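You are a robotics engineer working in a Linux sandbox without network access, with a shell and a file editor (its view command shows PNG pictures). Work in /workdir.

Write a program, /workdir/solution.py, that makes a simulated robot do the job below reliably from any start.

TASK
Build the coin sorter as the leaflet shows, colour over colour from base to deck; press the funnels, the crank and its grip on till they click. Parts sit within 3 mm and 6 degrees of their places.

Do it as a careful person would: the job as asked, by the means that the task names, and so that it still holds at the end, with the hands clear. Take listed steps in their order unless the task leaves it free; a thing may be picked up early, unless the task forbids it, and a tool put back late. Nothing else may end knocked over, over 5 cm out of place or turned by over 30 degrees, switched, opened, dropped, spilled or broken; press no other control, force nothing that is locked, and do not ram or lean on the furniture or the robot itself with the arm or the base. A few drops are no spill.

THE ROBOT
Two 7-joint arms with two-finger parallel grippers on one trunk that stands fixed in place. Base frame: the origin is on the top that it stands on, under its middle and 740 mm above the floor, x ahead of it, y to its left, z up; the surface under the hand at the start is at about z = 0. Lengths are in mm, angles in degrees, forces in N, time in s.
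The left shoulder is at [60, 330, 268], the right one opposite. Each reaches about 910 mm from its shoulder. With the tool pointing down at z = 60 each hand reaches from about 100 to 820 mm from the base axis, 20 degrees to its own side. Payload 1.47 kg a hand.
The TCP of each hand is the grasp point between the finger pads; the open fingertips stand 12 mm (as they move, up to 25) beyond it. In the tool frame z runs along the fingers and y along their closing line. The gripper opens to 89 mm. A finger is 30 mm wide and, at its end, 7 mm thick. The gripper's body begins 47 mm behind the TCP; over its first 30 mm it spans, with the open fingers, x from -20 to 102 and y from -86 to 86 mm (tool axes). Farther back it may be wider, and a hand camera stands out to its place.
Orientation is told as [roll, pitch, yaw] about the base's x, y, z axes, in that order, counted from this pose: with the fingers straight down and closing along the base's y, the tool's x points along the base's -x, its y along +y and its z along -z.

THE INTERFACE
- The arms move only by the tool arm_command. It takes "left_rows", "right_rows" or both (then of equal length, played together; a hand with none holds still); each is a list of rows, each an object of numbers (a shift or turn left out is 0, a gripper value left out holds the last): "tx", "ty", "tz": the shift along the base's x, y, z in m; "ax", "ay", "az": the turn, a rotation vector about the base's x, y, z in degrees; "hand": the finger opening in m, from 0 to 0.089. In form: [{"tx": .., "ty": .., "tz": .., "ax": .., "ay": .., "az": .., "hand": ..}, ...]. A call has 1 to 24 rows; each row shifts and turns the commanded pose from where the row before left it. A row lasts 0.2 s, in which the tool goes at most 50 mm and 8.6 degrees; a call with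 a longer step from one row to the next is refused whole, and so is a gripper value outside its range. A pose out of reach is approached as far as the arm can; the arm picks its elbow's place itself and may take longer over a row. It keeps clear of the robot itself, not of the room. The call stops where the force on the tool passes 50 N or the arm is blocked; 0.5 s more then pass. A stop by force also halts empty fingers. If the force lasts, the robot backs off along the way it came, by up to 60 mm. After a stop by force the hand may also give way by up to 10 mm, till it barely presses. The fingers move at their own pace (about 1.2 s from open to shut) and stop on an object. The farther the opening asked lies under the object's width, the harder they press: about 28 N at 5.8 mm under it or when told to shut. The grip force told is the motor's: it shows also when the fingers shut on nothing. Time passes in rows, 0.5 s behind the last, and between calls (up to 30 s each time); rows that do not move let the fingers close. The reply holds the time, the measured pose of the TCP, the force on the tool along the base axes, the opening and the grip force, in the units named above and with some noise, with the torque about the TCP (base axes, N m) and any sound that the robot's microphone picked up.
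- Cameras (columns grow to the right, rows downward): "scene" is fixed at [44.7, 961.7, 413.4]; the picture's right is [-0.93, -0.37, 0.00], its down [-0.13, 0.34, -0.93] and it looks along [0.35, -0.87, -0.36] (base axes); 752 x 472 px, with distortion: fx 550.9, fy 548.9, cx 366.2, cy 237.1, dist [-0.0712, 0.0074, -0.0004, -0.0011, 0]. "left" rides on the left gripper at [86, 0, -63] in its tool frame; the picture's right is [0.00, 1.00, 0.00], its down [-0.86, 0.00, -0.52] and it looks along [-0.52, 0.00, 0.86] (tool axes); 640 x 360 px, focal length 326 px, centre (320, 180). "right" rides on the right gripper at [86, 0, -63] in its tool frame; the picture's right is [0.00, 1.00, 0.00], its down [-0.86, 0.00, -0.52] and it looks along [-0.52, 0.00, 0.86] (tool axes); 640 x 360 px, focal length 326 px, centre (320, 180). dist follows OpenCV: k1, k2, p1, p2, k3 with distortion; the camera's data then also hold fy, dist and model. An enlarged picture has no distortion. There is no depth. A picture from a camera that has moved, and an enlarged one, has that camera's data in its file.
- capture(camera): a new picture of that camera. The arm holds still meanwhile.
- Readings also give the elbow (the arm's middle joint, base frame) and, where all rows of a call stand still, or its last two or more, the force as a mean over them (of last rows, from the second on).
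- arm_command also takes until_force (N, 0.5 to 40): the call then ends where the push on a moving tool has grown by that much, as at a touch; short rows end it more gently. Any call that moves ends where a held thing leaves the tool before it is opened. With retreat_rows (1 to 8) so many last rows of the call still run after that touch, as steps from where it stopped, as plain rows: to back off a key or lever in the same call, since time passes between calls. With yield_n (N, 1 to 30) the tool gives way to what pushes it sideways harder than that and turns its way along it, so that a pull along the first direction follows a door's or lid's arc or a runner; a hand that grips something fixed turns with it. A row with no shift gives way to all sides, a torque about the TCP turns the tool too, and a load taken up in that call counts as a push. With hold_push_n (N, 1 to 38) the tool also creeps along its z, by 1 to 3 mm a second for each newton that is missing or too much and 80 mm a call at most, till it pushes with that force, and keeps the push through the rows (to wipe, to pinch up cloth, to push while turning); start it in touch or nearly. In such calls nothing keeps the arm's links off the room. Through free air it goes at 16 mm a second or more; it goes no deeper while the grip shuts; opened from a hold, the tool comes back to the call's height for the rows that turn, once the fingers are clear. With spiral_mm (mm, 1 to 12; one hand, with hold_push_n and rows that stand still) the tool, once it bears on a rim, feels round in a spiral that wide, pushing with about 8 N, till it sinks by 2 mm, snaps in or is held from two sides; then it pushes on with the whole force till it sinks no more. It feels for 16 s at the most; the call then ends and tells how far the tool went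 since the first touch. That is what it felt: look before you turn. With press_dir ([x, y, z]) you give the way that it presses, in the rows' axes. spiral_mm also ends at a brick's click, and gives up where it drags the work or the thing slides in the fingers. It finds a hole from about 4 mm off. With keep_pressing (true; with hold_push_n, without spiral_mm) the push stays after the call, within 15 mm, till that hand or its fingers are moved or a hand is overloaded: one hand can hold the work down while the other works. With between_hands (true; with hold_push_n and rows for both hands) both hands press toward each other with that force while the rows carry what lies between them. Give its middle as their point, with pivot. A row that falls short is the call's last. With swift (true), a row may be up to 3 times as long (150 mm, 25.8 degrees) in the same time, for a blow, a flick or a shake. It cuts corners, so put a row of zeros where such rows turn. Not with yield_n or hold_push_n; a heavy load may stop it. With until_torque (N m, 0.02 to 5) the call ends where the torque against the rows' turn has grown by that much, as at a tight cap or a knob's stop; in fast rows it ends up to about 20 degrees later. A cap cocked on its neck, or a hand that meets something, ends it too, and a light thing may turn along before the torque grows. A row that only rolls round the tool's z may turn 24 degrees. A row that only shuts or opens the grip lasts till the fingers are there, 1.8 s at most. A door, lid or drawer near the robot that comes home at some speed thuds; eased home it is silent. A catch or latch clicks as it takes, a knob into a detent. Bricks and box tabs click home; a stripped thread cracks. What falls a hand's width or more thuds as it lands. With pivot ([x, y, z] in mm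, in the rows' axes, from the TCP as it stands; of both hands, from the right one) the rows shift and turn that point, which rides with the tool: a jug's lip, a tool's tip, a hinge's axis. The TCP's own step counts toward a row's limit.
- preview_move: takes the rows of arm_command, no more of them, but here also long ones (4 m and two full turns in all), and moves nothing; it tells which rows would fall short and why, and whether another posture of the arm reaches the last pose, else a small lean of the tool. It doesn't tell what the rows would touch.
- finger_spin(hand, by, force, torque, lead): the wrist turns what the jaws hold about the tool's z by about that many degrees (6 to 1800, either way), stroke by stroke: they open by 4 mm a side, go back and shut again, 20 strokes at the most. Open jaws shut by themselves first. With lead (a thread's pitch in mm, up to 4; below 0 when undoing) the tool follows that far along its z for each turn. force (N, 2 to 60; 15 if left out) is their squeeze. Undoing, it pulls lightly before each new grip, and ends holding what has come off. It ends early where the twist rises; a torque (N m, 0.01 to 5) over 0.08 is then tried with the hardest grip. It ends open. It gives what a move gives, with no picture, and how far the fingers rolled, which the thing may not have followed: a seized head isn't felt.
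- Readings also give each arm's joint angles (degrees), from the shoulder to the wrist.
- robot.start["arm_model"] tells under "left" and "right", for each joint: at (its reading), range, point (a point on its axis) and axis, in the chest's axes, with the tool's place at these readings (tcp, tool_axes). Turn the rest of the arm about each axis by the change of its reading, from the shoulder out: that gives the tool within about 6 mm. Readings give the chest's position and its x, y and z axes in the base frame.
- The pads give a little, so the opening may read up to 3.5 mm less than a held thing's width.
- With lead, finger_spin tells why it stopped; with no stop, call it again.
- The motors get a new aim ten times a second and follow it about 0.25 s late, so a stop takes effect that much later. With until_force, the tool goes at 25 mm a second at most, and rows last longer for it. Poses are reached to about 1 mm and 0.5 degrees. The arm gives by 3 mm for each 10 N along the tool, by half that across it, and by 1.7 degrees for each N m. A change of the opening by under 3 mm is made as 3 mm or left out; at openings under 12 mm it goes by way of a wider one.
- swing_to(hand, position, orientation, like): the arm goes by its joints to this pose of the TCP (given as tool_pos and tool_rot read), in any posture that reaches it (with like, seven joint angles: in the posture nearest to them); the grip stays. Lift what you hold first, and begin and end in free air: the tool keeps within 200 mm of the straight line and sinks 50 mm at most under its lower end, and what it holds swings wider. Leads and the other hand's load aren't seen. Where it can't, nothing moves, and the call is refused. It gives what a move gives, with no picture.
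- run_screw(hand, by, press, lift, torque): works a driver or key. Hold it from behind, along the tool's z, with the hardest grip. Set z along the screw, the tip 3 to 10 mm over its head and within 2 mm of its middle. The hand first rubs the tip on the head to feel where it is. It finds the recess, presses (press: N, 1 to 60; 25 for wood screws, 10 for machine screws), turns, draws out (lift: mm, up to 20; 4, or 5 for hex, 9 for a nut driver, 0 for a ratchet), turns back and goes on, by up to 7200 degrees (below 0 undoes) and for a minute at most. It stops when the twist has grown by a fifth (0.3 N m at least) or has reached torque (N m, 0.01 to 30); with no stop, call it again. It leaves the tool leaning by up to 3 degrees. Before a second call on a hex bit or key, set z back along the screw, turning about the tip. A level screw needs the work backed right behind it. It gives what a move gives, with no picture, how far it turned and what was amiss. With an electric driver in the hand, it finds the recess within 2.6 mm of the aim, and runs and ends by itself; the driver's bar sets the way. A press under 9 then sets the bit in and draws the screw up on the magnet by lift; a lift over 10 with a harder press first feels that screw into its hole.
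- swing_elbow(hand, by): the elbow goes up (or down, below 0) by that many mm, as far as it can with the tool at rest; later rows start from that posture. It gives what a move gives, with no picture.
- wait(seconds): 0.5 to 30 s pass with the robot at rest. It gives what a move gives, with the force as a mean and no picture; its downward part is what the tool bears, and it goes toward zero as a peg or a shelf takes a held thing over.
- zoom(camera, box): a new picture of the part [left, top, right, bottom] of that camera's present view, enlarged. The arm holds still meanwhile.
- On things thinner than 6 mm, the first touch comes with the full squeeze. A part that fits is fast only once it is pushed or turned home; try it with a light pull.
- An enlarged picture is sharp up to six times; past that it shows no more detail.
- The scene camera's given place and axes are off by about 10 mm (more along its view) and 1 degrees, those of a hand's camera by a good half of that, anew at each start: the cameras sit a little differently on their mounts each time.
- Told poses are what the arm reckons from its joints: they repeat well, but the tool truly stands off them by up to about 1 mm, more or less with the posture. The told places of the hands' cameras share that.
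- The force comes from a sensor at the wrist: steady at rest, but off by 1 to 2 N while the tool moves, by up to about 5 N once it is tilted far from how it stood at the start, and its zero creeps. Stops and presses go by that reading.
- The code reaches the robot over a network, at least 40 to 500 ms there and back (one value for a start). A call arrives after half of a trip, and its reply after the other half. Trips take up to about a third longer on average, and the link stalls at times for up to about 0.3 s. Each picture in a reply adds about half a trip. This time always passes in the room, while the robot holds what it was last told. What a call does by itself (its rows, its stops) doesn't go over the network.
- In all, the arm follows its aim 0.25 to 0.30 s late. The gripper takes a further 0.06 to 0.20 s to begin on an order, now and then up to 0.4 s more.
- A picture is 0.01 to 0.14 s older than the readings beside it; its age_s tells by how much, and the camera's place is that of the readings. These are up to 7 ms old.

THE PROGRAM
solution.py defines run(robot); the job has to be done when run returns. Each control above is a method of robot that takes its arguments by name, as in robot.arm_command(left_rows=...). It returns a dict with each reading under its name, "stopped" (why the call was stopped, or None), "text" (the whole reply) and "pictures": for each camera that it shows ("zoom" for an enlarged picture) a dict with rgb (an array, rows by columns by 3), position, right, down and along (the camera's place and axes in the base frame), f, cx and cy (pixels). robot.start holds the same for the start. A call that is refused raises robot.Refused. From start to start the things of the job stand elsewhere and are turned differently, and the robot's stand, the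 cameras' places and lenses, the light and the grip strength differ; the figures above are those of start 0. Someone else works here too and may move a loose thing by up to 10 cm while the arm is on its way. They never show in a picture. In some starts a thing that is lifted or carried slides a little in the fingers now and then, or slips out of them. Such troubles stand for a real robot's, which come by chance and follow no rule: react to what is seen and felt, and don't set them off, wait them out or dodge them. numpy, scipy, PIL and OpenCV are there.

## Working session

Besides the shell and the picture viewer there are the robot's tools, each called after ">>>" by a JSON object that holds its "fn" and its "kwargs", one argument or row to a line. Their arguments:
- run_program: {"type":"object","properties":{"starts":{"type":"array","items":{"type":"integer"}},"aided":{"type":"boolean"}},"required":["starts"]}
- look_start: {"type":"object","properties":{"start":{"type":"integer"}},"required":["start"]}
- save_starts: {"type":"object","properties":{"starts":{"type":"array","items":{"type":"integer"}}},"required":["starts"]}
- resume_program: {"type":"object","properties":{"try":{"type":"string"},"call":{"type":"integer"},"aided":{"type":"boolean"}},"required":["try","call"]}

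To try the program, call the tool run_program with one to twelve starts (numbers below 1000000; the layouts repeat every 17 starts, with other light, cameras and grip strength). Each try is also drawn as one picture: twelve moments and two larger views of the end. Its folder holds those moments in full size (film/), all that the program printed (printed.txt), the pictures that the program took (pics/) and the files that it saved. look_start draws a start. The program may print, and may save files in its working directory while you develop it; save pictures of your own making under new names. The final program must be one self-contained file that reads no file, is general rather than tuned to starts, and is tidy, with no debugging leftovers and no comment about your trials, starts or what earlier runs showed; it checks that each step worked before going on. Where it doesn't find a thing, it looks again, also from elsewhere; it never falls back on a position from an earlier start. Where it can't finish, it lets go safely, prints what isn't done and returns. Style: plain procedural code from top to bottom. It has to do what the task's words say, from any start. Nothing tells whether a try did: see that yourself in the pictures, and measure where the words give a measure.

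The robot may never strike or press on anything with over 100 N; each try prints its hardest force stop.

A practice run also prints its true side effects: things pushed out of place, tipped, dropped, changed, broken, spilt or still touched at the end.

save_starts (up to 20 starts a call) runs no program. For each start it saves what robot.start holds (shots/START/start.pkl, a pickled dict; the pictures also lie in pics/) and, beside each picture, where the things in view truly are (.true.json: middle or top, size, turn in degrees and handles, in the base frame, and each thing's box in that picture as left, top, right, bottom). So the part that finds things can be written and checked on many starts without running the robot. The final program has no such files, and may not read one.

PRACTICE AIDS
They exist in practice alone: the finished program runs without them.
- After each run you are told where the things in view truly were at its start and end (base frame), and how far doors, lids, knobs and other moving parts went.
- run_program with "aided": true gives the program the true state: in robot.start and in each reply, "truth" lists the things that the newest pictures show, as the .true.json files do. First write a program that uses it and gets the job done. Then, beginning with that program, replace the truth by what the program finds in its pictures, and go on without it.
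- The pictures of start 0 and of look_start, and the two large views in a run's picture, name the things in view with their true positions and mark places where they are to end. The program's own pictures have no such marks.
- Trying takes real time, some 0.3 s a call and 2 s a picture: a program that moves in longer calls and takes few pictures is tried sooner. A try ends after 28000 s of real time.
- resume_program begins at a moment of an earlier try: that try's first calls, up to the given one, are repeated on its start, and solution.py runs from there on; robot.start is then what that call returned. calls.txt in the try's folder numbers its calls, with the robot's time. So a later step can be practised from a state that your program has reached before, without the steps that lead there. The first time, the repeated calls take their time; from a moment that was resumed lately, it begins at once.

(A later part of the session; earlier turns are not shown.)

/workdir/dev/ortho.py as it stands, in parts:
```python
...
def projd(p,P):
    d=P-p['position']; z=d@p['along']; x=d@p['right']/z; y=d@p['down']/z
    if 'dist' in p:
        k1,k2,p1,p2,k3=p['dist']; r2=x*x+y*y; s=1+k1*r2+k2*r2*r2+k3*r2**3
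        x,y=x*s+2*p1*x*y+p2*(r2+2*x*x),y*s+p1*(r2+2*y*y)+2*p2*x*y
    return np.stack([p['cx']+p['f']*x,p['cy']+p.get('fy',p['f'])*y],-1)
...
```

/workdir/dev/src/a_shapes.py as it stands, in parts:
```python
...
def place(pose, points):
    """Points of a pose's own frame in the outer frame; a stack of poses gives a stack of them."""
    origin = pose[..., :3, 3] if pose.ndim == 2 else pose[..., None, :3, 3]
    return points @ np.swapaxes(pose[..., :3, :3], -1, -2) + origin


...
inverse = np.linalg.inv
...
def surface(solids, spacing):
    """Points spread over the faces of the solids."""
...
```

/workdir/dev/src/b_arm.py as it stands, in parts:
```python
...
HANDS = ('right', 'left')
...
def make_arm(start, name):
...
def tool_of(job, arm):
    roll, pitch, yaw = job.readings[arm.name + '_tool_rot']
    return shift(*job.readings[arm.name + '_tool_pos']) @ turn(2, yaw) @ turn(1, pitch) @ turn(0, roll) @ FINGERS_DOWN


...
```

```bash
cd /workdir && cat dev/ovl.py dev/mont.py dev/meas.py dev/ortho.py dev/lib2.py; cat solution.py | tail -60; ls shots/0 shots/0/pics; cat shots/0/pics/*scene*.true.json | head -c 2500
```

```text
import pickle, numpy as np, cv2, sys
exec(open('src/a_shapes.py').read()+open('src/b_arm.py').read())
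from ortho import projd; from mont import mont
out=[]
for s in(2,6,3,7):
    st=pickle.load(open(f'../shots/{s}/start.pkl','rb')); p=st['pictures']['scene']; im=(p['rgb']*.8).astype(np.uint8)
    for h in HANDS:
        arm=make_arm(st,h); C,r,T=arm_balls(arm,st[h+'_joint angles'])
        q=postures(arm,T[0]); print(T[0,:3,3],st[h+'_tool_pos'],len(q),abs(link_poses(arm,q)[6]-T).max())
        for X,r in zip(C[0],r):
            u=projd(p,X); d=(X-p['position'])@p['along']
            cv2.circle(im,(int(u[0]),int(u[1])),int(r*p['f']/d),(0,120,255),1,cv2.LINE_AA)
    for t in make_room()[:4]:
        for u in projd(p,place(t.pose,surface(t.solids,14))): cv2.circle(im,(int(u[0]),int(u[1])),1,(255,0,0),-1)
    out.append(im)
mont(out,'/tmp/a.png',2)
import sys, numpy as np
from PIL import Image
def mont(files,out,cols=2,flip=False,scale=1):
    ims=[np.array(Image.open(f).convert('RGB')) if isinstance(f,str) else f for f in files]
    if flip: ims=[i[::-1,::-1] for i in ims]
    H=max(i.shape[0] for i in ims); W=max(i.shape[1] for i in ims)
    rows=(len(ims)+cols-1)//cols
    o=np.zeros((rows*H,cols*W,3),np.uint8)
    for k,i in enumerate(ims): o[k//cols*H:k//cols*H+i.shape[0],k%cols*W:k%cols*W+i.shape[1]]=i
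    im=Image.fromarray(o)
    if scale!=1: im=im.resize((int(im.width*scale),int(im.height*scale)),Image.LANCZOS)
    im.save(out)
if __name__=='__main__':
    a=sys.argv[1:]; flip='-f' in a; a=[x for x in a if x!='-f']
    mont(a[2:],a[0],int(a[1]),flip)
import numpy as np, cv2, pickle
from scipy.spatial.transform import Rotation as Rot
from scipy.optimize import least_squares
from PIL import Image
np.set_printoptions(precision=2,suppress=True,linewidth=200)
def cam(p,d):
    R=np.c_[p['right'],p['down'],p['along']]
    return p['position']+R@d[:3], R@Rot.from_rotvec(d[3:6],degrees=True).as_matrix()
def proj(p,d,X):
    c,R=cam(p,d); Y=(X-c)@R; f=p['f']*(1+(d[6] if len(d)>6 else 0)/100)
    return Y[...,:2]/Y[...,2:]*f+[p['cx']-.5,p['cy']-.5]
def samp(im,uv):
    sh=uv.shape[:-1]; uv=uv.reshape(1,-1,2).astype(np.float32)
    if uv.shape[1]>30000: return np.concatenate([samp(im,u) for u in np.array_split(uv[0],uv.shape[1]//30000+1)]).reshape(sh+(-1,))
    return cv2.remap(im,uv,None,cv2.INTER_LINEAR,borderMode=cv2.BORDER_REPLICATE).reshape(sh+(-1,))
def circ(c,r,n=72,a0=0,a1=360):
    a=np.radians(np.linspace(a0,a1,n,endpoint=False)); X=np.c_[np.cos(a),np.sin(a),0*a]
    return c+r*X, np.c_[-X[:,1],X[:,0],0*a]
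def line(a,b,n=20):
    a,b=np.array(a,float),np.array(b,float); t=np.linspace(.08,.92,n)[:,None]
    return a+t*(b-a), np.tile((b-a)/np.linalg.norm(b-a),(n,1))
def cat(L): return np.concatenate([l[0] for l in L]),np.concatenate([l[1] for l in L])
def find(p,d,X,T,w):
    im=p.setdefault('f32',cv2.GaussianBlur(p['rgb'].astype(np.float32),(0,0),.8))
    u=proj(p,d,X); t=proj(p,d,X+T*.1)-u; t/=np.linalg.norm(t,axis=1)[:,None]; n=np.c_[t[:,1],-t[:,0]]
    s=np.arange(-w-1,w+1.01,.5); v=sum(samp(im,u[:,None]+s[None,:,None]*n[:,None]+k*t[:,None]) for k in(-1.5,0,1.5))
    g=np.linalg.norm(v[:,2:]-v[:,:-2],axis=2); s=s[1:-1]
    k=np.clip(g.argmax(1),1,len(s)-2); i=np.arange(len(u)); a,b,c=g[i,k-1],g[i,k],g[i,k+1]
    o=s[k]+.5*np.clip(.5*(a-c)/np.minimum(a-2*b+c,-1e-6),-1,1)
    ok=(u[:,0]>5)&(u[:,0]<635)&(u[:,1]>5)&(u[:,1]<355)&(b>6)
    return u+o[:,None]*n,n,ok
def fit(pics,model,x0,ws=(8,4,2,2),prior=None):
    # model(x,k)->(d,X,T)
    x=np.array(x0,float)
    for w in ws:
        obs=[find(p,*model(x,k),w) for k,p in enumerate(pics)]
        def res(x):
            r=[(((proj(p,*model(x,k)[:2])-u)*n).sum(1))[ok] for k,(p,(u,n,ok)) in enumerate(zip(pics,obs))]
            return np.concatenate(r+([prior(x)] if prior else []))
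        s=least_squares(res,x,loss='cauchy',f_scale=w/4); x=s.x
    return x,np.median(abs(s.fun))
def draw(p,d,X,col=(0,255,255),im=None,k=2):
    if im is None: im=cv2.resize(np.clip(p['rgb']*1.0,0,255).astype(np.uint8),None,fx=k,fy=k,interpolation=cv2.INTER_CUBIC)
    for u in (proj(p,d,X)+.5)*k-.5: cv2.circle(im,(int(u[0]*16),int(u[1]*16)),10,col,-1,cv2.LINE_AA,4)
    return im
def blobs(p):
    h=cv2.cvtColor(cv2.GaussianBlur(p['rgb'],(0,0),1.5),cv2.COLOR_RGB2HSV).astype(int); H,Sa=h[...,0],h[...,1]
    out={}
    for n,m in dict(green=(H>35)&(H<80)&(Sa>70),blue=(H>95)&(H<125)&(Sa>60),red=((H<6)|(H>170))&(Sa>120)).items():
        N,L,st,ce=cv2.connectedComponentsWithStats(m.astype(np.uint8)); k=1+st[1:,4].argmax(); out[n]=st[k,:2]+st[k,2:4]/2
    return out
def back(p,d,u,z):
    c,R=cam(p,d); r=R@[(u[0]+.5-p['cx'])/p['f'],(u[1]+.5-p['cy'])/p['f'],1]; return c+r*(z-c[2])/r[2]
import pickle, numpy as np, cv2, sys
from PIL import Image
def projd(p,P):
    d=P-p['position']; z=d@p['along']; x=d@p['right']/z; y=d@p['down']/z
    if 'dist' in p:
        k1,k2,p1,p2,k3=p['dist']; r2=x*x+y*y; s=1+k1*r2+k2*r2*r2+k3*r2**3
        x,y=x*s+2*p1*x*y+p2*(r2+2*x*x),y*s+p1*(r2+2*y*y)+2*p2*x*y
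    return np.stack([p['cx']+p['f']*x,p['cy']+p.get('fy',p['f'])*y],-1)
def ortho(p,z=0,x0=-200,x1=900,y0=-700,y1=800,res=2):
    X,Y=np.meshgrid(np.arange(x1,x0,-res),np.arange(y1,y0,-res),indexing='ij')
    uv=projd(p,np.stack([X,Y,0*X+z],-1).astype(float)).astype(np.float32)
    o=cv2.remap(p['rgb'],uv[...,0],uv[...,1],cv2.INTER_LINEAR)
    for x in range(x0,x1,100): cv2.line(o,(0,int((x1-x)/res)),(2000,int((x1-x)/res)),(0,255,255),1); cv2.putText(o,str(x),(0,int((x1-x)/res)),0,.4,(255,255,255))
    for y in range(y0,y1,100): cv2.line(o,(int((y1-y)/res),0),(int((y1-y)/res),2000),(0,255,255),1); cv2.putText(o,str(y),(int((y1-y)/res),10),0,.4,(255,255,255))
    return o
if __name__=='__main__':
    ims=[ortho(pickle.load(open(f'shots/{s}/start.pkl','rb'))['pictures']['scene']) for s in (1,2,3,13)]
    Image.fromarray(np.vstack([np.hstack(ims[:2]),np.hstack(ims[2:])])).save('/tmp/a.png')
import numpy as np, math, pickle, json
from scipy.spatial.transform import Rotation as Rot
from PIL import Image
R0=np.diag([-1.,1.,-1.])
class S: pass
def rpy2R(r): return Rot.from_euler('xyz',r,degrees=True).as_matrix()@R0
def init(robot):
    S.robot=robot; S.last=robot.start; S.cmd={}
    for h in ('left','right'):
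        S.cmd[h]=[np.array(S.last[h+'_tool_pos'],float),rpy2R(S.last[h+'_tool_rot'])]
def call(name,**k):
    r=getattr(S.robot,name)(**k); S.last={**S.last,**r}; return r
def pose(h): return np.array(S.last[h+'_tool_pos'],float),rpy2R(S.last[h+'_tool_rot'])
def move(h,p=None,rpy=None,hand=None,step=45,R=None,**k):
    p0,Ra=pose(h)
    p=p0 if p is None else np.array(p,float)
    Rb=R if R is not None else (Ra if rpy is None else rpy2R(rpy))
    rv=Rot.from_matrix(Rb@Ra.T).as_rotvec(degrees=True); d=p-p0
    n=max(1,int(math.ceil(max(np.linalg.norm(d)/step,np.linalg.norm(rv)/8))))
    row=dict(tx=d[0]/n/1e3,ty=d[1]/n/1e3,tz=d[2]/n/1e3,ax=rv[0]/n,ay=rv[1]/n,az=rv[2]/n)
    if hand is not None: row['hand']=hand/1e3
    while n>0:
        m=min(n,24); n-=m
        r=call('arm_command',**{h+'_rows':[row]*m},**k)
        if r['stopped']: print('STOP',r['stopped']); break
    return r
def save(name,pic):
    Image.fromarray(pic['rgb']).save(name+'.png')
    json.dump({k:(v.tolist() if hasattr(v,'tolist') else v) for k,v in pic.items() if k!='rgb'},open(name+'.json','w'))
def cap(h,name):
    r=call('capture',camera=h); save(name,r['pictures'][h]); return r['pictures'][h]
def zoom(h,box,name):
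    r=call('zoom',camera=h,box=box); save(name,r['pictures']['zoom']); return r['pictures']['zoom']
def proj(pic,P):
    d=np.asarray(P,float)-pic['position']; z=d@pic['along']
    return np.stack([pic['cx']+pic['f']*(d@pic['right'])/z,pic['cy']+pic['f']*(d@pic['down'])/z],-1)
def campic(h):
    p,R=pose(h)
    a=math.radians(31.2)
    return dict(position=p+R@[86,0,-63],right=R@[0,1,0],down=R@[-math.cos(a),0,-math.sin(a)],along=R@[-math.sin(a),0,math.cos(a)],f=326.4,cx=320,cy=180)
def zoomat(h,P,z,name):
    u=proj(campic(h),P); w,hh=320/z,180/z
    u=np.clip(u,[w,hh],[640-w,360-hh])
    return zoom(h,[int(u[0]-w),int(u[1]-hh),int(u[0]+w),int(u[1]+hh)],name)
def lookat(h,P,dist,pitch=0,yaw=0):
    R=rpy2R([0,pitch,yaw]); a=math.radians(31.2)
    cam=np.array(P,float)-dist*(R@[-math.sin(a),0,math.cos(a)])
    return move(h,cam-R@[86,0,-63],R=R)
import numpy as np
def rz(a):
    a=np.radians(a); c,s,o=np.cos(a),np.sin(a),np.zeros_like(a,dtype=float)
    return np.stack([c,-s,o,s,c,o,o,o,o+1],-1).reshape(np.shape(a)+(3,3))
def ry(a):
    a=np.radians(a); c,s,o=np.cos(a),np.sin(a),np.zeros_like(a,dtype=float)
    return np.stack([c,o,s,o,o+1,o,-s,o,c],-1).reshape(np.shape(a)+(3,3))
def tr(R): return np.swapaxes(R,-1,-2)
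def mv(R,v): return (R@np.asarray(v,float)[...,None])[...,0]
UP,FORE,WR=np.array([52.5,0,293.]),np.array([-77.5,0,342.5]),np.array([-76.,0,247.])
FLIP=np.diag([-1.,-1,1])
SH={'left':np.array([60.,330,268]),'right':np.array([60.,-330,268])}
SG={'left':np.array([-1,1,-1,1,-1,1,-1.]),'right':np.ones(7)}
RNG=np.array([[-175.0, 175.0], [-116.0, 118.0], [-175.0, 175.0], [-3.0, 181.0], [-175.0, 175.0], [-95.0, 178.0], [-175.0, 175.0]])
def frames(h,q):
    q=np.asarray(q,float)*SG[h]; R=[rz(q[...,0])]
    for i in range(1,7): R.append(R[-1]@(ry if i%2 else rz)(q[...,i]))
    S=SH[h]+0*q[...,:3]; E=S+mv(R[2],UP); W=E+mv(R[3],FORE); T=W+mv(R[5],WR)
    R[6]=R[6]@FLIP
    return [S,S,E,E,W,W,T],R
def postures(h,p,R,step=3):
    q7=np.arange(-174,175,step,dtype=float)
    R6=R@FLIP@rz(-q7); w=p-mv(R6,WR)-SH[h]
    lu,lf=np.linalg.norm(UP),np.linalg.norm(FORE)
    out=[]
    with np.errstate(invalid='ignore'):
        q4=np.degrees(np.arctan2(UP[0],UP[2])-np.arctan2(FORE[0],FORE[2])+np.arccos(((w*w).sum(-1)-lu*lu-lf*lf)/(2*lu*lf)))
        w4=mv(ry(-q4),UP)+FORE; w6=mv(tr(R6),w)
        for s in(1,-1):
            q6=np.degrees(s*np.arccos(w4[:,2]/np.hypot(w6[:,0],w6[:,2]))-np.arctan2(w6[:,0],w6[:,2]))
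            t=mv(ry(q6),w6); q5=np.degrees(np.arctan2(w4[:,1],w4[:,0])-np.arctan2(t[:,1],t[:,0]))
            R3=R6@ry(-q6)@rz(-q5)@ry(-q4)
            for k in(1,-1):
                q1=np.degrees(np.arctan2(k*R3[:,1,2],k*R3[:,0,2])); q2=k*np.degrees(np.arccos(R3[:,2,2])); q3=np.degrees(np.arctan2(k*R3[:,2,1],-k*R3[:,2,0]))
                out.append(np.stack([q1,q2,q3,q4,q5,q6,q7],-1))
    q=(np.concatenate(out)*SG[h]+180)%360-180
    return q[((q>RNG[:,0]+4)&(q<RNG[:,1]-4)).all(1)]
def swing(h,p,R,cost=None):
    q0=np.array(S.last[h+'_joint angles']); t0=S.last['time_s']
    q=postures(h,np.array(p,float),R); O,_=frames(h,q)
    c=np.abs(q-q0)[:,:6].sum(1)+np.maximum(0,-340-O[2][:,1])*5+np.maximum(0,450-O[2][:,2])*5+np.abs(q-q0)[:,6]*.2
    if cost: c=cost(q,O)
    q=q[np.argmin(c)]
    rpy=Rot.from_matrix(R@R0).as_euler('xyz',degrees=True)
    try:
        r=call('swing_to',hand=h,position=[float(x) for x in p],orientation=rpy.tolist(),like=q.tolist())
        if r['stopped']: print('STOP',r['stopped'])
    except S.robot.Refused as e: print('refused',e,h,p,q0,q)
LOG={}
def keep(n,pic): LOG[n]=dict(pic=pic,read={k:v for k,v in S.last.items() if k not in('pictures','truth','text')})
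def tip(w): return 12+math.sqrt(55**2-(35.465-(88.9-w)/2)**2)-42.04
def st(h,tag):
    r=S.last; t=r['text'].split('\n')
    ex=[l for l in t if not l.startswith(('left_','right_','chest','time_s','left joints','right joints'))]
    print(f"{r['time_s']:.1f} {tag}: {r[h+'_tool_pos']} rot {r[h+'_tool_rot']} F {r[h+'_contact_force']} w {r[h+'_grip_width']} g {r[h+'_gripper_force']}",ex or '')
def rows(h,L,**k): return call('arm_command',**{h+'_rows':L},**k)
def grip(h,w): rows(h,[dict(hand=w/1e3)])
def down(h,d,f=None,step=10,**k):
    n=max(1,math.ceil(abs(d)/step))
    if f: k['until_force']=f
    return rows(h,[dict(tz=-d/n/1e3)]*n,**k)
def pp(h,name,src,ztip,w,yaw,dst,zdrop,yaw2,depth,push=0,sq=0,lift=130):
    z=ztip+tip(w)
    swing(h,[*src,z+lift],rpy2R([0,0,yaw])); st(h,name+' over'); grip(h,w+14); st(h,'opened')
    down(h,lift,step=30); st(h,'down'); grip(h,sq); st(h,'shut'); down(h,-lift,step=30); st(h,'up')
    keep(name+'_held',cap(h,name+'_held'))
    z2=zdrop+tip(w)
    swing(h,[*dst,max(z2+70,z+lift)],rpy2R([0,0,yaw2])); st(h,'carried')
    down(h,max(z2+70,z+lift)-z2-6,step=30); st(h,'hover'); keep(name+'_hover',cap(h,name+'_hover'))
    down(h,6+depth+3,f=14,step=2); st(h,'touch'); print('    sunk',round(z2-S.last[h+'_tool_pos'][2],1))
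    if push:
        rows(h,[dict()]*10,hold_push_n=push); st(h,'push'); print('    sunk',round(z2-S.last[h+'_tool_pos'][2],1))
        rows(h,[dict()]*2); st(h,'after')
    if z2-S.last[h+'_tool_pos'][2]<3:
        rows(h,[dict()]*3,hold_push_n=10,spiral_mm=5); st(h,'spiral'); print('    sunk',round(z2-S.last[h+'_tool_pos'][2],1))
    grip(h,w+10); st(h,'open'); down(h,-100,step=30); st(h,'away')
        w4=mv(ry(-q4),UP)+FORE; w6=mv(tr(R6),w)
        for s in(1,-1):
            q6=np.degrees(s*np.arccos(w4[:,2]/np.hypot(w6[:,0],w6[:,2]))-np.arctan2(w6[:,0],w6[:,2]))
            t=mv(ry(q6),w6); q5=np.degrees(np.arctan2(w4[:,1],w4[:,0])-np.arctan2(t[:,1],t[:,0]))
            R3=R6@ry(-q6)@rz(-q5)@ry(-q4)
            for k in(1,-1):
                q1=np.degrees(np.arctan2(k*R3[:,1,2],k*R3[:,0,2])); q2=k*np.degrees(np.arccos(R3[:,2,2])); q3=np.degrees(np.arctan2(k*R3[:,2,1],-k*R3[:,2,0]))
                out.append(np.stack([q1,q2,q3,q4,q5,q6,q7],-1))
    q=(np.concatenate(out)*SG[h]+180)%360-180
    return q[((q>RNG[:,0]+4)&(q<RNG[:,1]-4)).all(1)]
def swing(h,p,R,cost=None):
    q0=np.array(S.last[h+'_joint angles']); t0=S.last['time_s']
    q=postures(h,np.array(p,float),R); O,_=frames(h,q)
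    c=np.abs(q-q0)[:,:6].sum(1)+np.maximum(0,-340-O[2][:,1])*5+np.maximum(0,450-O[2][:,2])*5+np.abs(q-q0)[:,6]*.2
    if cost: c=cost(q,O)
    q=q[np.argmin(c)]
    rpy=Rot.from_matrix(R@R0).as_euler('xyz',degrees=True)
    try:
        r=call('swing_to',hand=h,position=[float(x) for x in p],orientation=rpy.tolist(),like=q.tolist())
        if r['stopped']: print('STOP',r['stopped'])
    except S.robot.Refused as e: print('refused',e,h,p,q0,q)
LOG={}
def keep(n,pic): LOG[n]=dict(pic=pic,read={k:v for k,v in S.last.items() if k not in('pictures','truth','text')})
def tip(w): return 12+math.sqrt(55**2-(35.465-(88.9-w)/2)**2)-42.04
def st(h,tag):
    r=S.last; t=r['text'].split('\n')
    ex=[l for l in t if not l.startswith(('left_','right_','chest','time_s','left joints','right joints'))]
    print(f"{r['time_s']:.1f} {tag}: {r[h+'_tool_pos']} rot {r[h+'_tool_rot']} F {r[h+'_contact_force']} w {r[h+'_grip_width']} g {r[h+'_gripper_force']}",ex or '')
def rows(h,L,**k): return call('arm_command',**{h+'_rows':L},**k)
def grip(h,w): rows(h,[dict(hand=w/1e3)])
def down(h,d,f=None,step=10,**k):
    n=max(1,math.ceil(abs(d)/step))
    if f: k['until_force']=f
    return rows(h,[dict(tz=-d/n/1e3)]*n,**k)
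def pp(h,name,src,ztip,w,yaw,dst,zdrop,yaw2,depth,push=0,sq=0,lift=130):
    z=ztip+tip(w)
    swing(h,[*src,z+lift],rpy2R([0,0,yaw])); st(h,name+' over'); grip(h,w+14); st(h,'opened')
    down(h,lift,step=30); st(h,'down'); grip(h,sq); st(h,'shut'); down(h,-lift,step=30); st(h,'up')
    keep(name+'_held',cap(h,name+'_held'))
    z2=zdrop+tip(w)
    swing(h,[*dst,max(z2+70,z+lift)],rpy2R([0,0,yaw2])); st(h,'carried')
    down(h,max(z2+70,z+lift)-z2-6,step=30); st(h,'hover'); keep(name+'_hover',cap(h,name+'_hover'))
    down(h,6+depth+3,f=14,step=2); st(h,'touch'); print('    sunk',round(z2-S.last[h+'_tool_pos'][2],1))
    if push:
        rows(h,[dict()]*10,hold_push_n=push); st(h,'push'); print('    sunk',round(z2-S.last[h+'_tool_pos'][2],1))
        rows(h,[dict()]*2); st(h,'after')
    if z2-S.last[h+'_tool_pos'][2]<3:
        rows(h,[dict()]*3,hold_push_n=10,spiral_mm=5); st(h,'spiral'); print('    sunk',round(z2-S.last[h+'_tool_pos'][2],1))
    grip(h,w+10); st(h,'open'); down(h,-100,step=30); st(h,'away')
def run(robot):
    init(robot); np.set_printoptions(precision=1,suppress=True,linewidth=200)
    h='left'; o=np.array([-.7,-1.5]); B=np.array([345,90])+o
    pp(h,'deck',o+[430,435],29,12,140,B,128,140,12,lift=140)
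    pp(h,'ring',o+[268,293]+[61.3,0],22,3.5,90,B+[61.3,0],133,90,6,lift=160)
    pp(h,'star',o+[222,480],27,26,120,B,160,120+18,28,lift=170)
    c=np.array([387.97,302.53]); a=np.degrees(np.arctan2(297.76-302.53,431.86-387.97)); u=lambda a:np.array([np.cos(np.radians(a)),np.sin(np.radians(a))])
    pp(h,'crank',c+8*u(a),10,22,a+180,B+8*u(-90),170,90,11,push=24,lift=200)
    swing(h,[345,90,300],rpy2R([0,0,135]));keep('end',cap(h,'end')); zoomat(h,[345,90,150],2,'endz')
    keep('sc',zoom('scene',[300,140,480,290],'sc'))
    pickle.dump(LOG,open('log.pkl','wb'))
shots/0:
pics
start.pkl

shots/0/pics:
000_left.json
000_left.png
000_left.true.json
000_right.json
000_right.png
000_right.true.json
000_scene.json
000_scene.png
000_scene.true.json
{"time_s": 0.0, "things": [{"name": "sorter base", "centre": [345.0, 90.0, 11.0], "size": [184.0, 184.0, 21.0], "yaw": -90.0, "tilt": 0, "foot_top_z": [0.0, 21.0], "box": [322, 232, 449, 289]}, {"name": "dime sorting tube", "centre": [360.0, -58.0, 40.0], "size": [25.0, 25.0, 64.0], "yaw": 50.0, "tilt": 0, "foot_top_z": [8.0, 72.0], "box": [399, 203, 412, 236]}, {"name": "cent sorting tube", "centre": [464.0, -150.0, 32.0], "size": [26.0, 26.0, 64.0], "yaw": 115.0, "tilt": 0, "foot_top_z": [0.0, 64.0], "box": [369, 189, 380, 220]}, {"name": "nickel sorting tube", "centre": [335.0, -284.0, 40.0], "size": [28.0, 28.0, 64.0], "yaw": -90.0, "tilt": 0, "foot_top_z": [8.0, 72.0], "box": [438, 178, 452, 207]}, {"name": "quarter sorting tube", "centre": [364.0, -124.0, 40.0], "size": [31.0, 31.0, 64.0], "yaw": 73.0, "tilt": 0, "foot_top_z": [8.0, 72.0], "box": [406, 195, 421, 227]}, {"name": "sorter pillar", "centre": [407.0, -86.0, 64.0], "size": [18.0, 18.0, 110.0], "yaw": -90.0, "tilt": 0, "foot_top_z": [9.0, 119.0], "box": [385, 177, 394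, 223]}, {"name": "sorter pillar", "centre": [407.0, -152.0, 64.0], "size": [18.0, 18.0, 110.0], "yaw": -90.0, "tilt": 0, "foot_top_z": [9.0, 119.0], "box": [394, 170, 404, 214]}, {"name": "sorter pillar", "centre": [407.0, -218.0, 64.0], "size": [18.0, 18.0, 110.0], "yaw": -90.0, "tilt": 0, "foot_top_z": [9.0, 119.0], "box": [404, 163, 412, 203]}, {"name": "sorter pillar", "centre": [407.0, -284.0, 64.0], "size": [18.0, 18.0, 110.0], "yaw": -90.0, "tilt": 0, "foot_top_z": [9.0, 119.0], "box": [411, 157, 421, 195]}, {"name": "sorting deck", "centre": [430.0, 435.0, 37.0], "size": [170.0, 170.0, 34.0], "yaw": -90.0, "tilt": 0, "foot_top_z": [20.0, 54.0], "box": [150, 296, 328, 389]}, {"name": "hopper ring", "centre": [268.0, 293.0, 26.0], "size": [126.0, 126.0, 36.0], "yaw": -90.0, "tilt": 0, "foot_top_z": [8.0, 44.0], "box": [349, 281, 435, 344]}, {"name": "star wheel", "centre": [222.0, 480.0, 36.0], "size": [114.0, 114.0, 55.0], "yaw": -18.0, "tilt": 0, "foot_top_z": [8.0, 63.0], "box": [329, 362, 424, 436]}, {"name": "dime funnel", "centre": [257.0, -138.0, 21.0], "size": [44.0, 44.0, 26.0], "yaw": -147.0, "tilt": 0, "foot_top_z": [8.0, 34.0], "box": [452, 214, 473, 230]}, {"name": "cent funnel", "centre": [273.0, -282.0, 21.0], "size": [44.0, 44.0, 26.0], "yaw": -18.0, "tilt": 0, "foot_top_z": [8.0, 34.0], "box": [460, 195, 478, 210]}, {"name": "nickel funnel", "centre": [251.0, -64.0, 21.0], "size": [44.0, 44.0, 26.0], "ya
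```

View /workdir/start0/pics/000_scene.png

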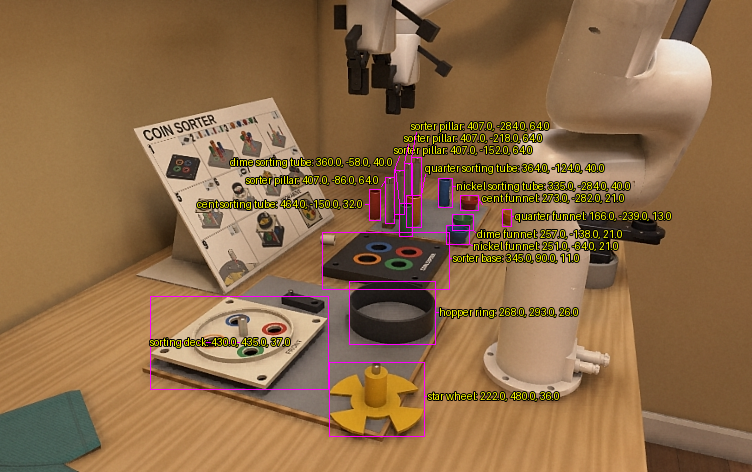

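```bash
cd /workdir/dev && python - <<'E'
s=open('ovl.py').read()
s=s.replace("for u in projd(p,place(t.pose,surface(t.solids,14))): cv2.circle","for u in np.clip(projd(p,place(t.pose,surface(t.solids,14))),-5000,5000): cv2.circle")
open('ovl.py','w').write(s)
E
python ovl.py
```

```text
[ 444.7188791  -130.34897097  258.05710413] [444.2, -130.3, 257.8] 89 5.684341886080801e-13
[343.29296641 188.8670294  336.07537458] [343.0, 189.0, 336.2] 134 4.547473508864641e-13
[ 374.73256215 -114.81824354  328.14681105] [375.1, -114.7, 328.1] 98 4.689582056016661e-13
[410.93663892 214.04432045 255.22077386] [410.7, 213.9, 255.2] 120 4.263256414560601e-13
[ 331.14713689 -208.93230188  353.40162492] [331.3, -208.8, 353.5] 132 5.684341886080801e-13
[370.98832147 125.43772525 329.2992851 ] [370.6, 125.1, 329.6] 103 5.684341886080801e-13
[ 362.42279919 -287.63519574  327.93290219] [362.5, -287.5, 328.5] 155 6.252776074688882e-13
[458.87958781  53.10301779 340.97390267] [459.1, 53.2, 341.2] 57 5.542233338928781e-13
```

View /tmp/a.png

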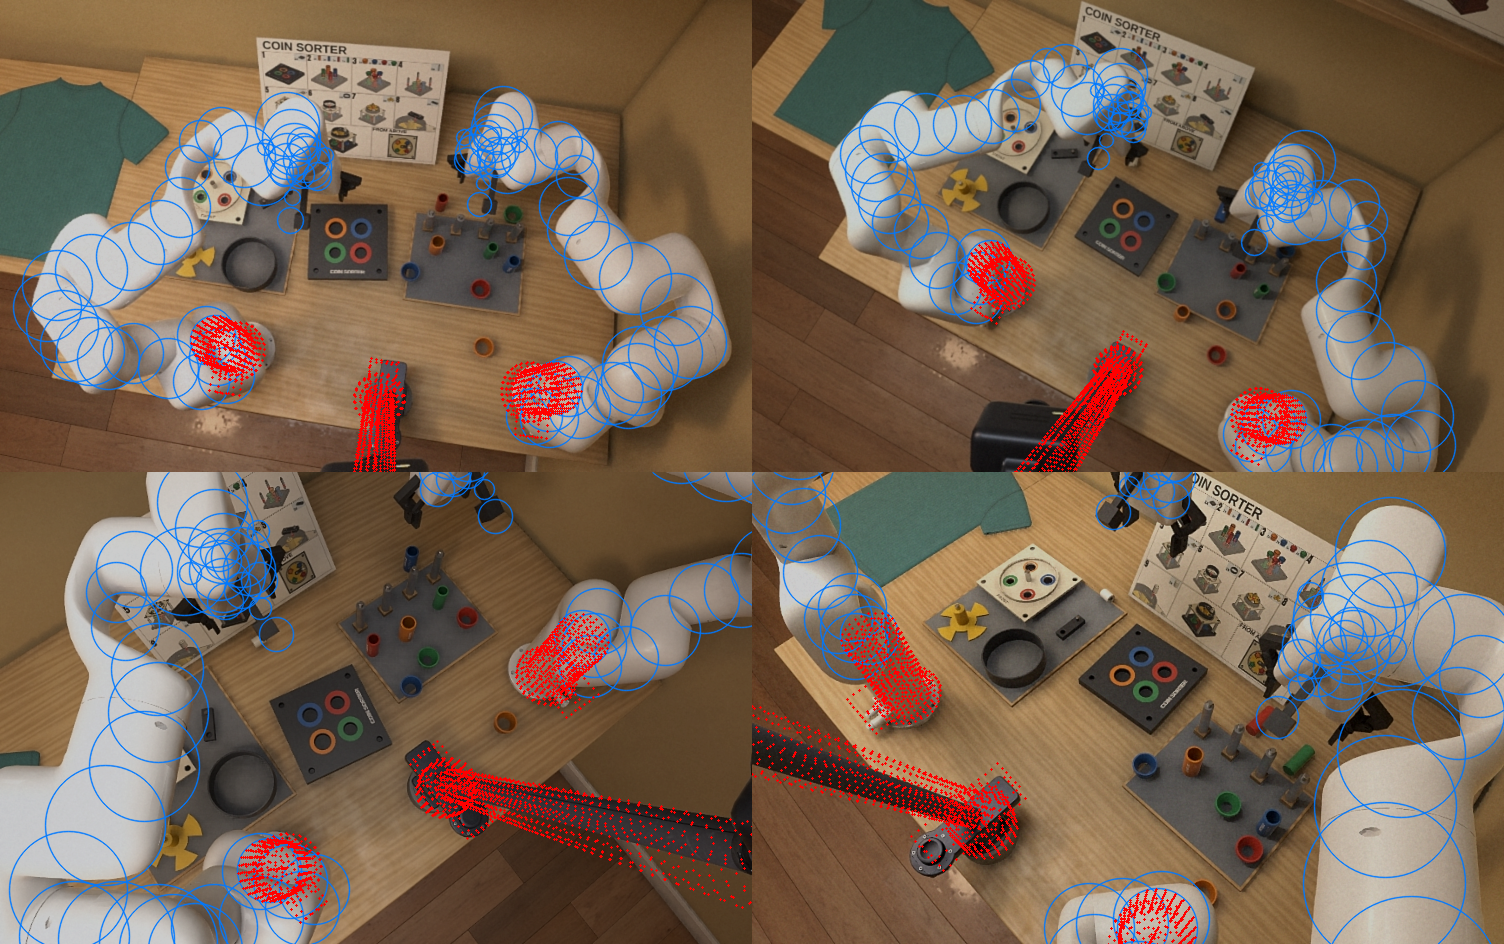

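```bash
cd /workdir/dev && cat > t1.py <<'E'
import pickle, numpy as np
exec(open('src/a_shapes.py').read()+open('src/b_arm.py').read())
np.set_printoptions(precision=2,suppress=True,linewidth=200)
for s in range(17):
    st=pickle.load(open(f'../shots/{s}/start.pkl','rb')); job=Record(readings=st)
    for h in HANDS:
        p=st['pictures'][h]; arm=make_arm(st,h)
        C=np.eye(4); C[:3]=np.c_[p['right'],p['down'],p['along'],p['position']]
        M=inverse(tool_of(job,arm))@C
        print(s,h,M[:3,3],M[:3,2],p['f'],p['cx'],p['cy'],p['rgb'].shape,sorted(set(p)-{'rgb','right','down','along','position','f','cx','cy'}),arm.shoulder, st[h+'_tool_pos'])
print(st.keys())
E
python t1.py; python mont.py /tmp/a.png 2 ../runs/009_start0/{deck,ring,star,crank}_hover.png
```

```text
0 right [ 85.39   0.01 -64.15] [-0.52  0.    0.86] 326.4 320.0 180.0 (360, 640, 3) ['age_s'] [  60.1 -330.1  268. ] [422.3, -190.3, 253.8]
0 left [ 87.2  -1.7 -63.3] [-0.52 -0.    0.86] 326.4 320.0 180.0 (360, 640, 3) ['age_s'] [ 60.1 329.9 268. ] [369.2, 131.0, 331.7]
1 right [ 86.8    0.21 -63.9 ] [-0.52 -0.    0.86] 326.4 320.0 180.0 (360, 640, 3) ['age_s'] [  59.9 -329.9  268. ] [384.3, -258.2, 312.5]
1 left [ 85.    0.4 -63.3] [-0.52  0.    0.86] 326.4 320.0 180.0 (360, 640, 3) ['age_s'] [ 59.9 330.1 268. ] [461.6, 31.9, 299.3]
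2 right [ 85.4   0.1 -63.8] [-0.52 -0.    0.86] 326.4 320.0 180.0 (360, 640, 3) ['age_s'] [  60.1 -329.9  268. ] [444.2, -130.3, 257.8]
2 left [ 87.    -0.89 -63.3 ] [-0.52  0.    0.86] 326.4 320.0 180.0 (360, 640, 3) ['age_s'] [ 60.1 330.1 268. ] [343.0, 189.0, 336.2]
3 right [ 87.    0.5 -64.3] [-0.52  0.    0.86] 326.4 320.0 180.0 (360, 640, 3) ['age_s'] [  60.1 -329.8  267.9] [331.3, -208.8, 353.5]
3 left [ 84.6    0.39 -62.9 ] [-0.52  0.    0.86] 326.4 320.0 180.0 (360, 640, 3) ['age_s'] [ 60.1 330.2 267.9] [370.6, 125.1, 329.6]
4 right [ 86.69  -0.56 -64.25] [-0.52 -0.    0.86] 326.4 320.0 180.0 (360, 640, 3) ['age_s'] [  60.1 -330.   268.1] [372.0, -122.0, 343.0]
4 left [ 86.3    1.65 -63.1 ] [-0.52 -0.    0.86] 326.4 320.0 180.0 (360, 640, 3) ['age_s'] [ 60.1 330.  268.1] [421.2, 191.9, 316.0]
5 right [ 86.7  -0.6 -64.3] [-0.52  0.    0.86] 326.4 320.0 180.0 (360, 640, 3) ['age_s'] [  60.1 -330.1  268. ] [407.5, -219.4, 283.0]
5 left [ 86.71   1.55 -63.25] [-0.52  0.    0.86] 326.4 320.0 180.0 (360, 640, 3) ['age_s'] [ 60.1 329.9 268. ] [453.1, 94.1, 243.8]
6 right [ 85.79  -0.14 -63.85] [-0.52  0.    0.86] 326.4 320.0 180.0 (360, 640, 3) ['age_s'] [  59.8 -330.1  268.1] [375.1, -114.7, 328.1]
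6 left [ 86.9   -1.05 -63.2 ] [-0.52  0.    0.86] 326.4 320.0 180.0 (360, 640, 3) ['age_s'] [ 59.8 329.9 268.1] [410.7, 213.9, 255.2]
7 right [ 86.4   0.4 -64.1] [-0.52  0.    0.86] 326.4 320.0 180.0 (360, 640, 3) ['age_s'] [  59.9 -329.9  268. ] [362.5, -287.5, 328.5]
7 left [ 85.11  -0.65 -63.15] [-0.52  0.    0.86] 326.4 320.0 180.0 (360, 640, 3) ['age_s'] [ 59.9 330.1 268. ] [459.1, 53.2, 341.2]
8 right [ 85.71  -0.26 -63.95] [-0.52  0.    0.86] 326.4 320.0 180.0 (360, 640, 3) ['age_s'] [  59.9 -330.1  268.2] [361.1, -151.6, 336.0]
8 left [ 87.3   -0.45 -63.2 ] [-0.52  0.    0.86] 326.4 320.0 180.0 (360, 640, 3) ['age_s'] [ 59.9 329.9 268.2] [411.1, 213.0, 326.4]
9 right [ 86.59  -0.56 -64.15] [-0.52  0.    0.86] 326.4 320.0 180.0 (360, 640, 3) ['age_s'] [  59.9 -330.   268. ] [370.6, -126.4, 328.1]
9 left [ 86.4   1.3 -62.9] [-0.52  0.    0.86] 326.4 320.0 180.0 (360, 640, 3) ['age_s'] [ 59.9 330.  268. ] [423.6, 186.0, 257.0]
10 right [ 86.1  -0.2 -64.2] [-0.52  0.    0.85] 326.4 320.0 180.0 (360, 640, 3) ['age_s'] [  60.1 -329.8  267.9] [363.5, -146.0, 348.6]
10 left [ 87.3   0.2 -63.4] [-0.52  0.    0.86] 326.4 320.0 180.0 (360, 640, 3) ['age_s'] [ 60.1 330.2 267.9] [417.8, 198.9, 308.4]
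11 right [ 85.2  -0.4 -64.5] [-0.52 -0.    0.86] 326.4 320.0 180.0 (360, 640, 3) ['age_s'] [  60.1 -329.9  268. ] [438.8, -146.5, 246.9]
11 left [ 87.8  -0.7 -63.2] [-0.52 -0.    0.86] 326.4 320.0 180.0 (360, 640, 3) ['age_s'] [ 60.1 330.1 268. ] [499.0, 229.4, 269.2]
12 right [ 85.8    0.55 -64.1 ] [-0.52 -0.    0.86] 326.4 320.0 180.0 (360, 640, 3) ['age_s'] [  60.2 -329.9  268.1] [373.8, -117.1, 299.9]
12 left [ 85.7  -1.4 -63.3] [-0.52 -0.    0.86] 326.4 320.0 180.0 (360, 640, 3) ['age_s'] [ 60.2 330.1 268.1] [398.5, 235.1, 316.0]
13 right [ 86.2  -0.4 -63.7] [-0.52 -0.    0.86] 326.4 320.0 180.0 (360, 640, 3) ['age_s'] [  60.1 -330.1  268. ] [446.4, -204.4, 314.5]
13 left [ 86.9   1.1 -63.4] [-0.52 -0.    0.86] 326.4 320.0 180.0 (360, 640, 3) ['age_s'] [ 60.1 329.9 268. ] [360.5, 153.1, 333.2]
14 right [ 87.7    0.45 -62.9 ] [-0.52 -0.    0.86] 326.4 320.0 180.0 (360, 640, 3) ['age_s'] [  60. -330.  268.] [416.2, -202.4, 246.5]
14 left [ 86.8   -1.45 -62.7 ] [-0.52 -0.    0.86] 326.4 320.0 180.0 (360, 640, 3) ['age_s'] [ 60. 330. 268.] [373.5, 119.4, 310.5]
15 right [ 87.01   0.3  -64.25] [-0.52 -0.    0.86] 326.4 320.0 180.0 (360, 640, 3) ['age_s'] [  60.1 -330.1  268.1] [373.7, -117.8, 322.3]
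15 left [ 84.6    0.75 -63.  ] [-0.52 -0.    0.86] 326.4 320.0 180.0 (360, 640, 3) ['age_s'] [ 60.1 329.9 268.1] [425.7, 182.7, 298.5]
16 right [ 86.7    0.55 -64.  ] [-0.52  0.    0.86] 326.4 320.0 180.0 (360, 640, 3) ['age_s'] [  60.2 -330.   267.9] [430.0, -171.9, 295.2]
16 left [ 84.6   0.2 -63.3] [-0.52  0.    0.86] 326.4 320.0 180.0 (360, 640, 3) ['age_s'] [ 60.2 330.  267.9] [426.2, 179.9, 242.8]
dict_keys(['stopped', 'text', 'time_s', 'left_tool_pos', 'left_tool_rot', 'left_contact_force', 'left_ft_torque', 'left_grip_width', 'left_gripper_force', 'left_joint angles', 'left_elbow', 'right_tool_pos', 'right_tool_rot', 'right_contact_force', 'right_ft_torque', 'right_grip_width', 'right_gripper_force', 'right_joint angles', 'right_elbow', 'chest position', 'chest axes', 'pictures', 'arm_model'])
```

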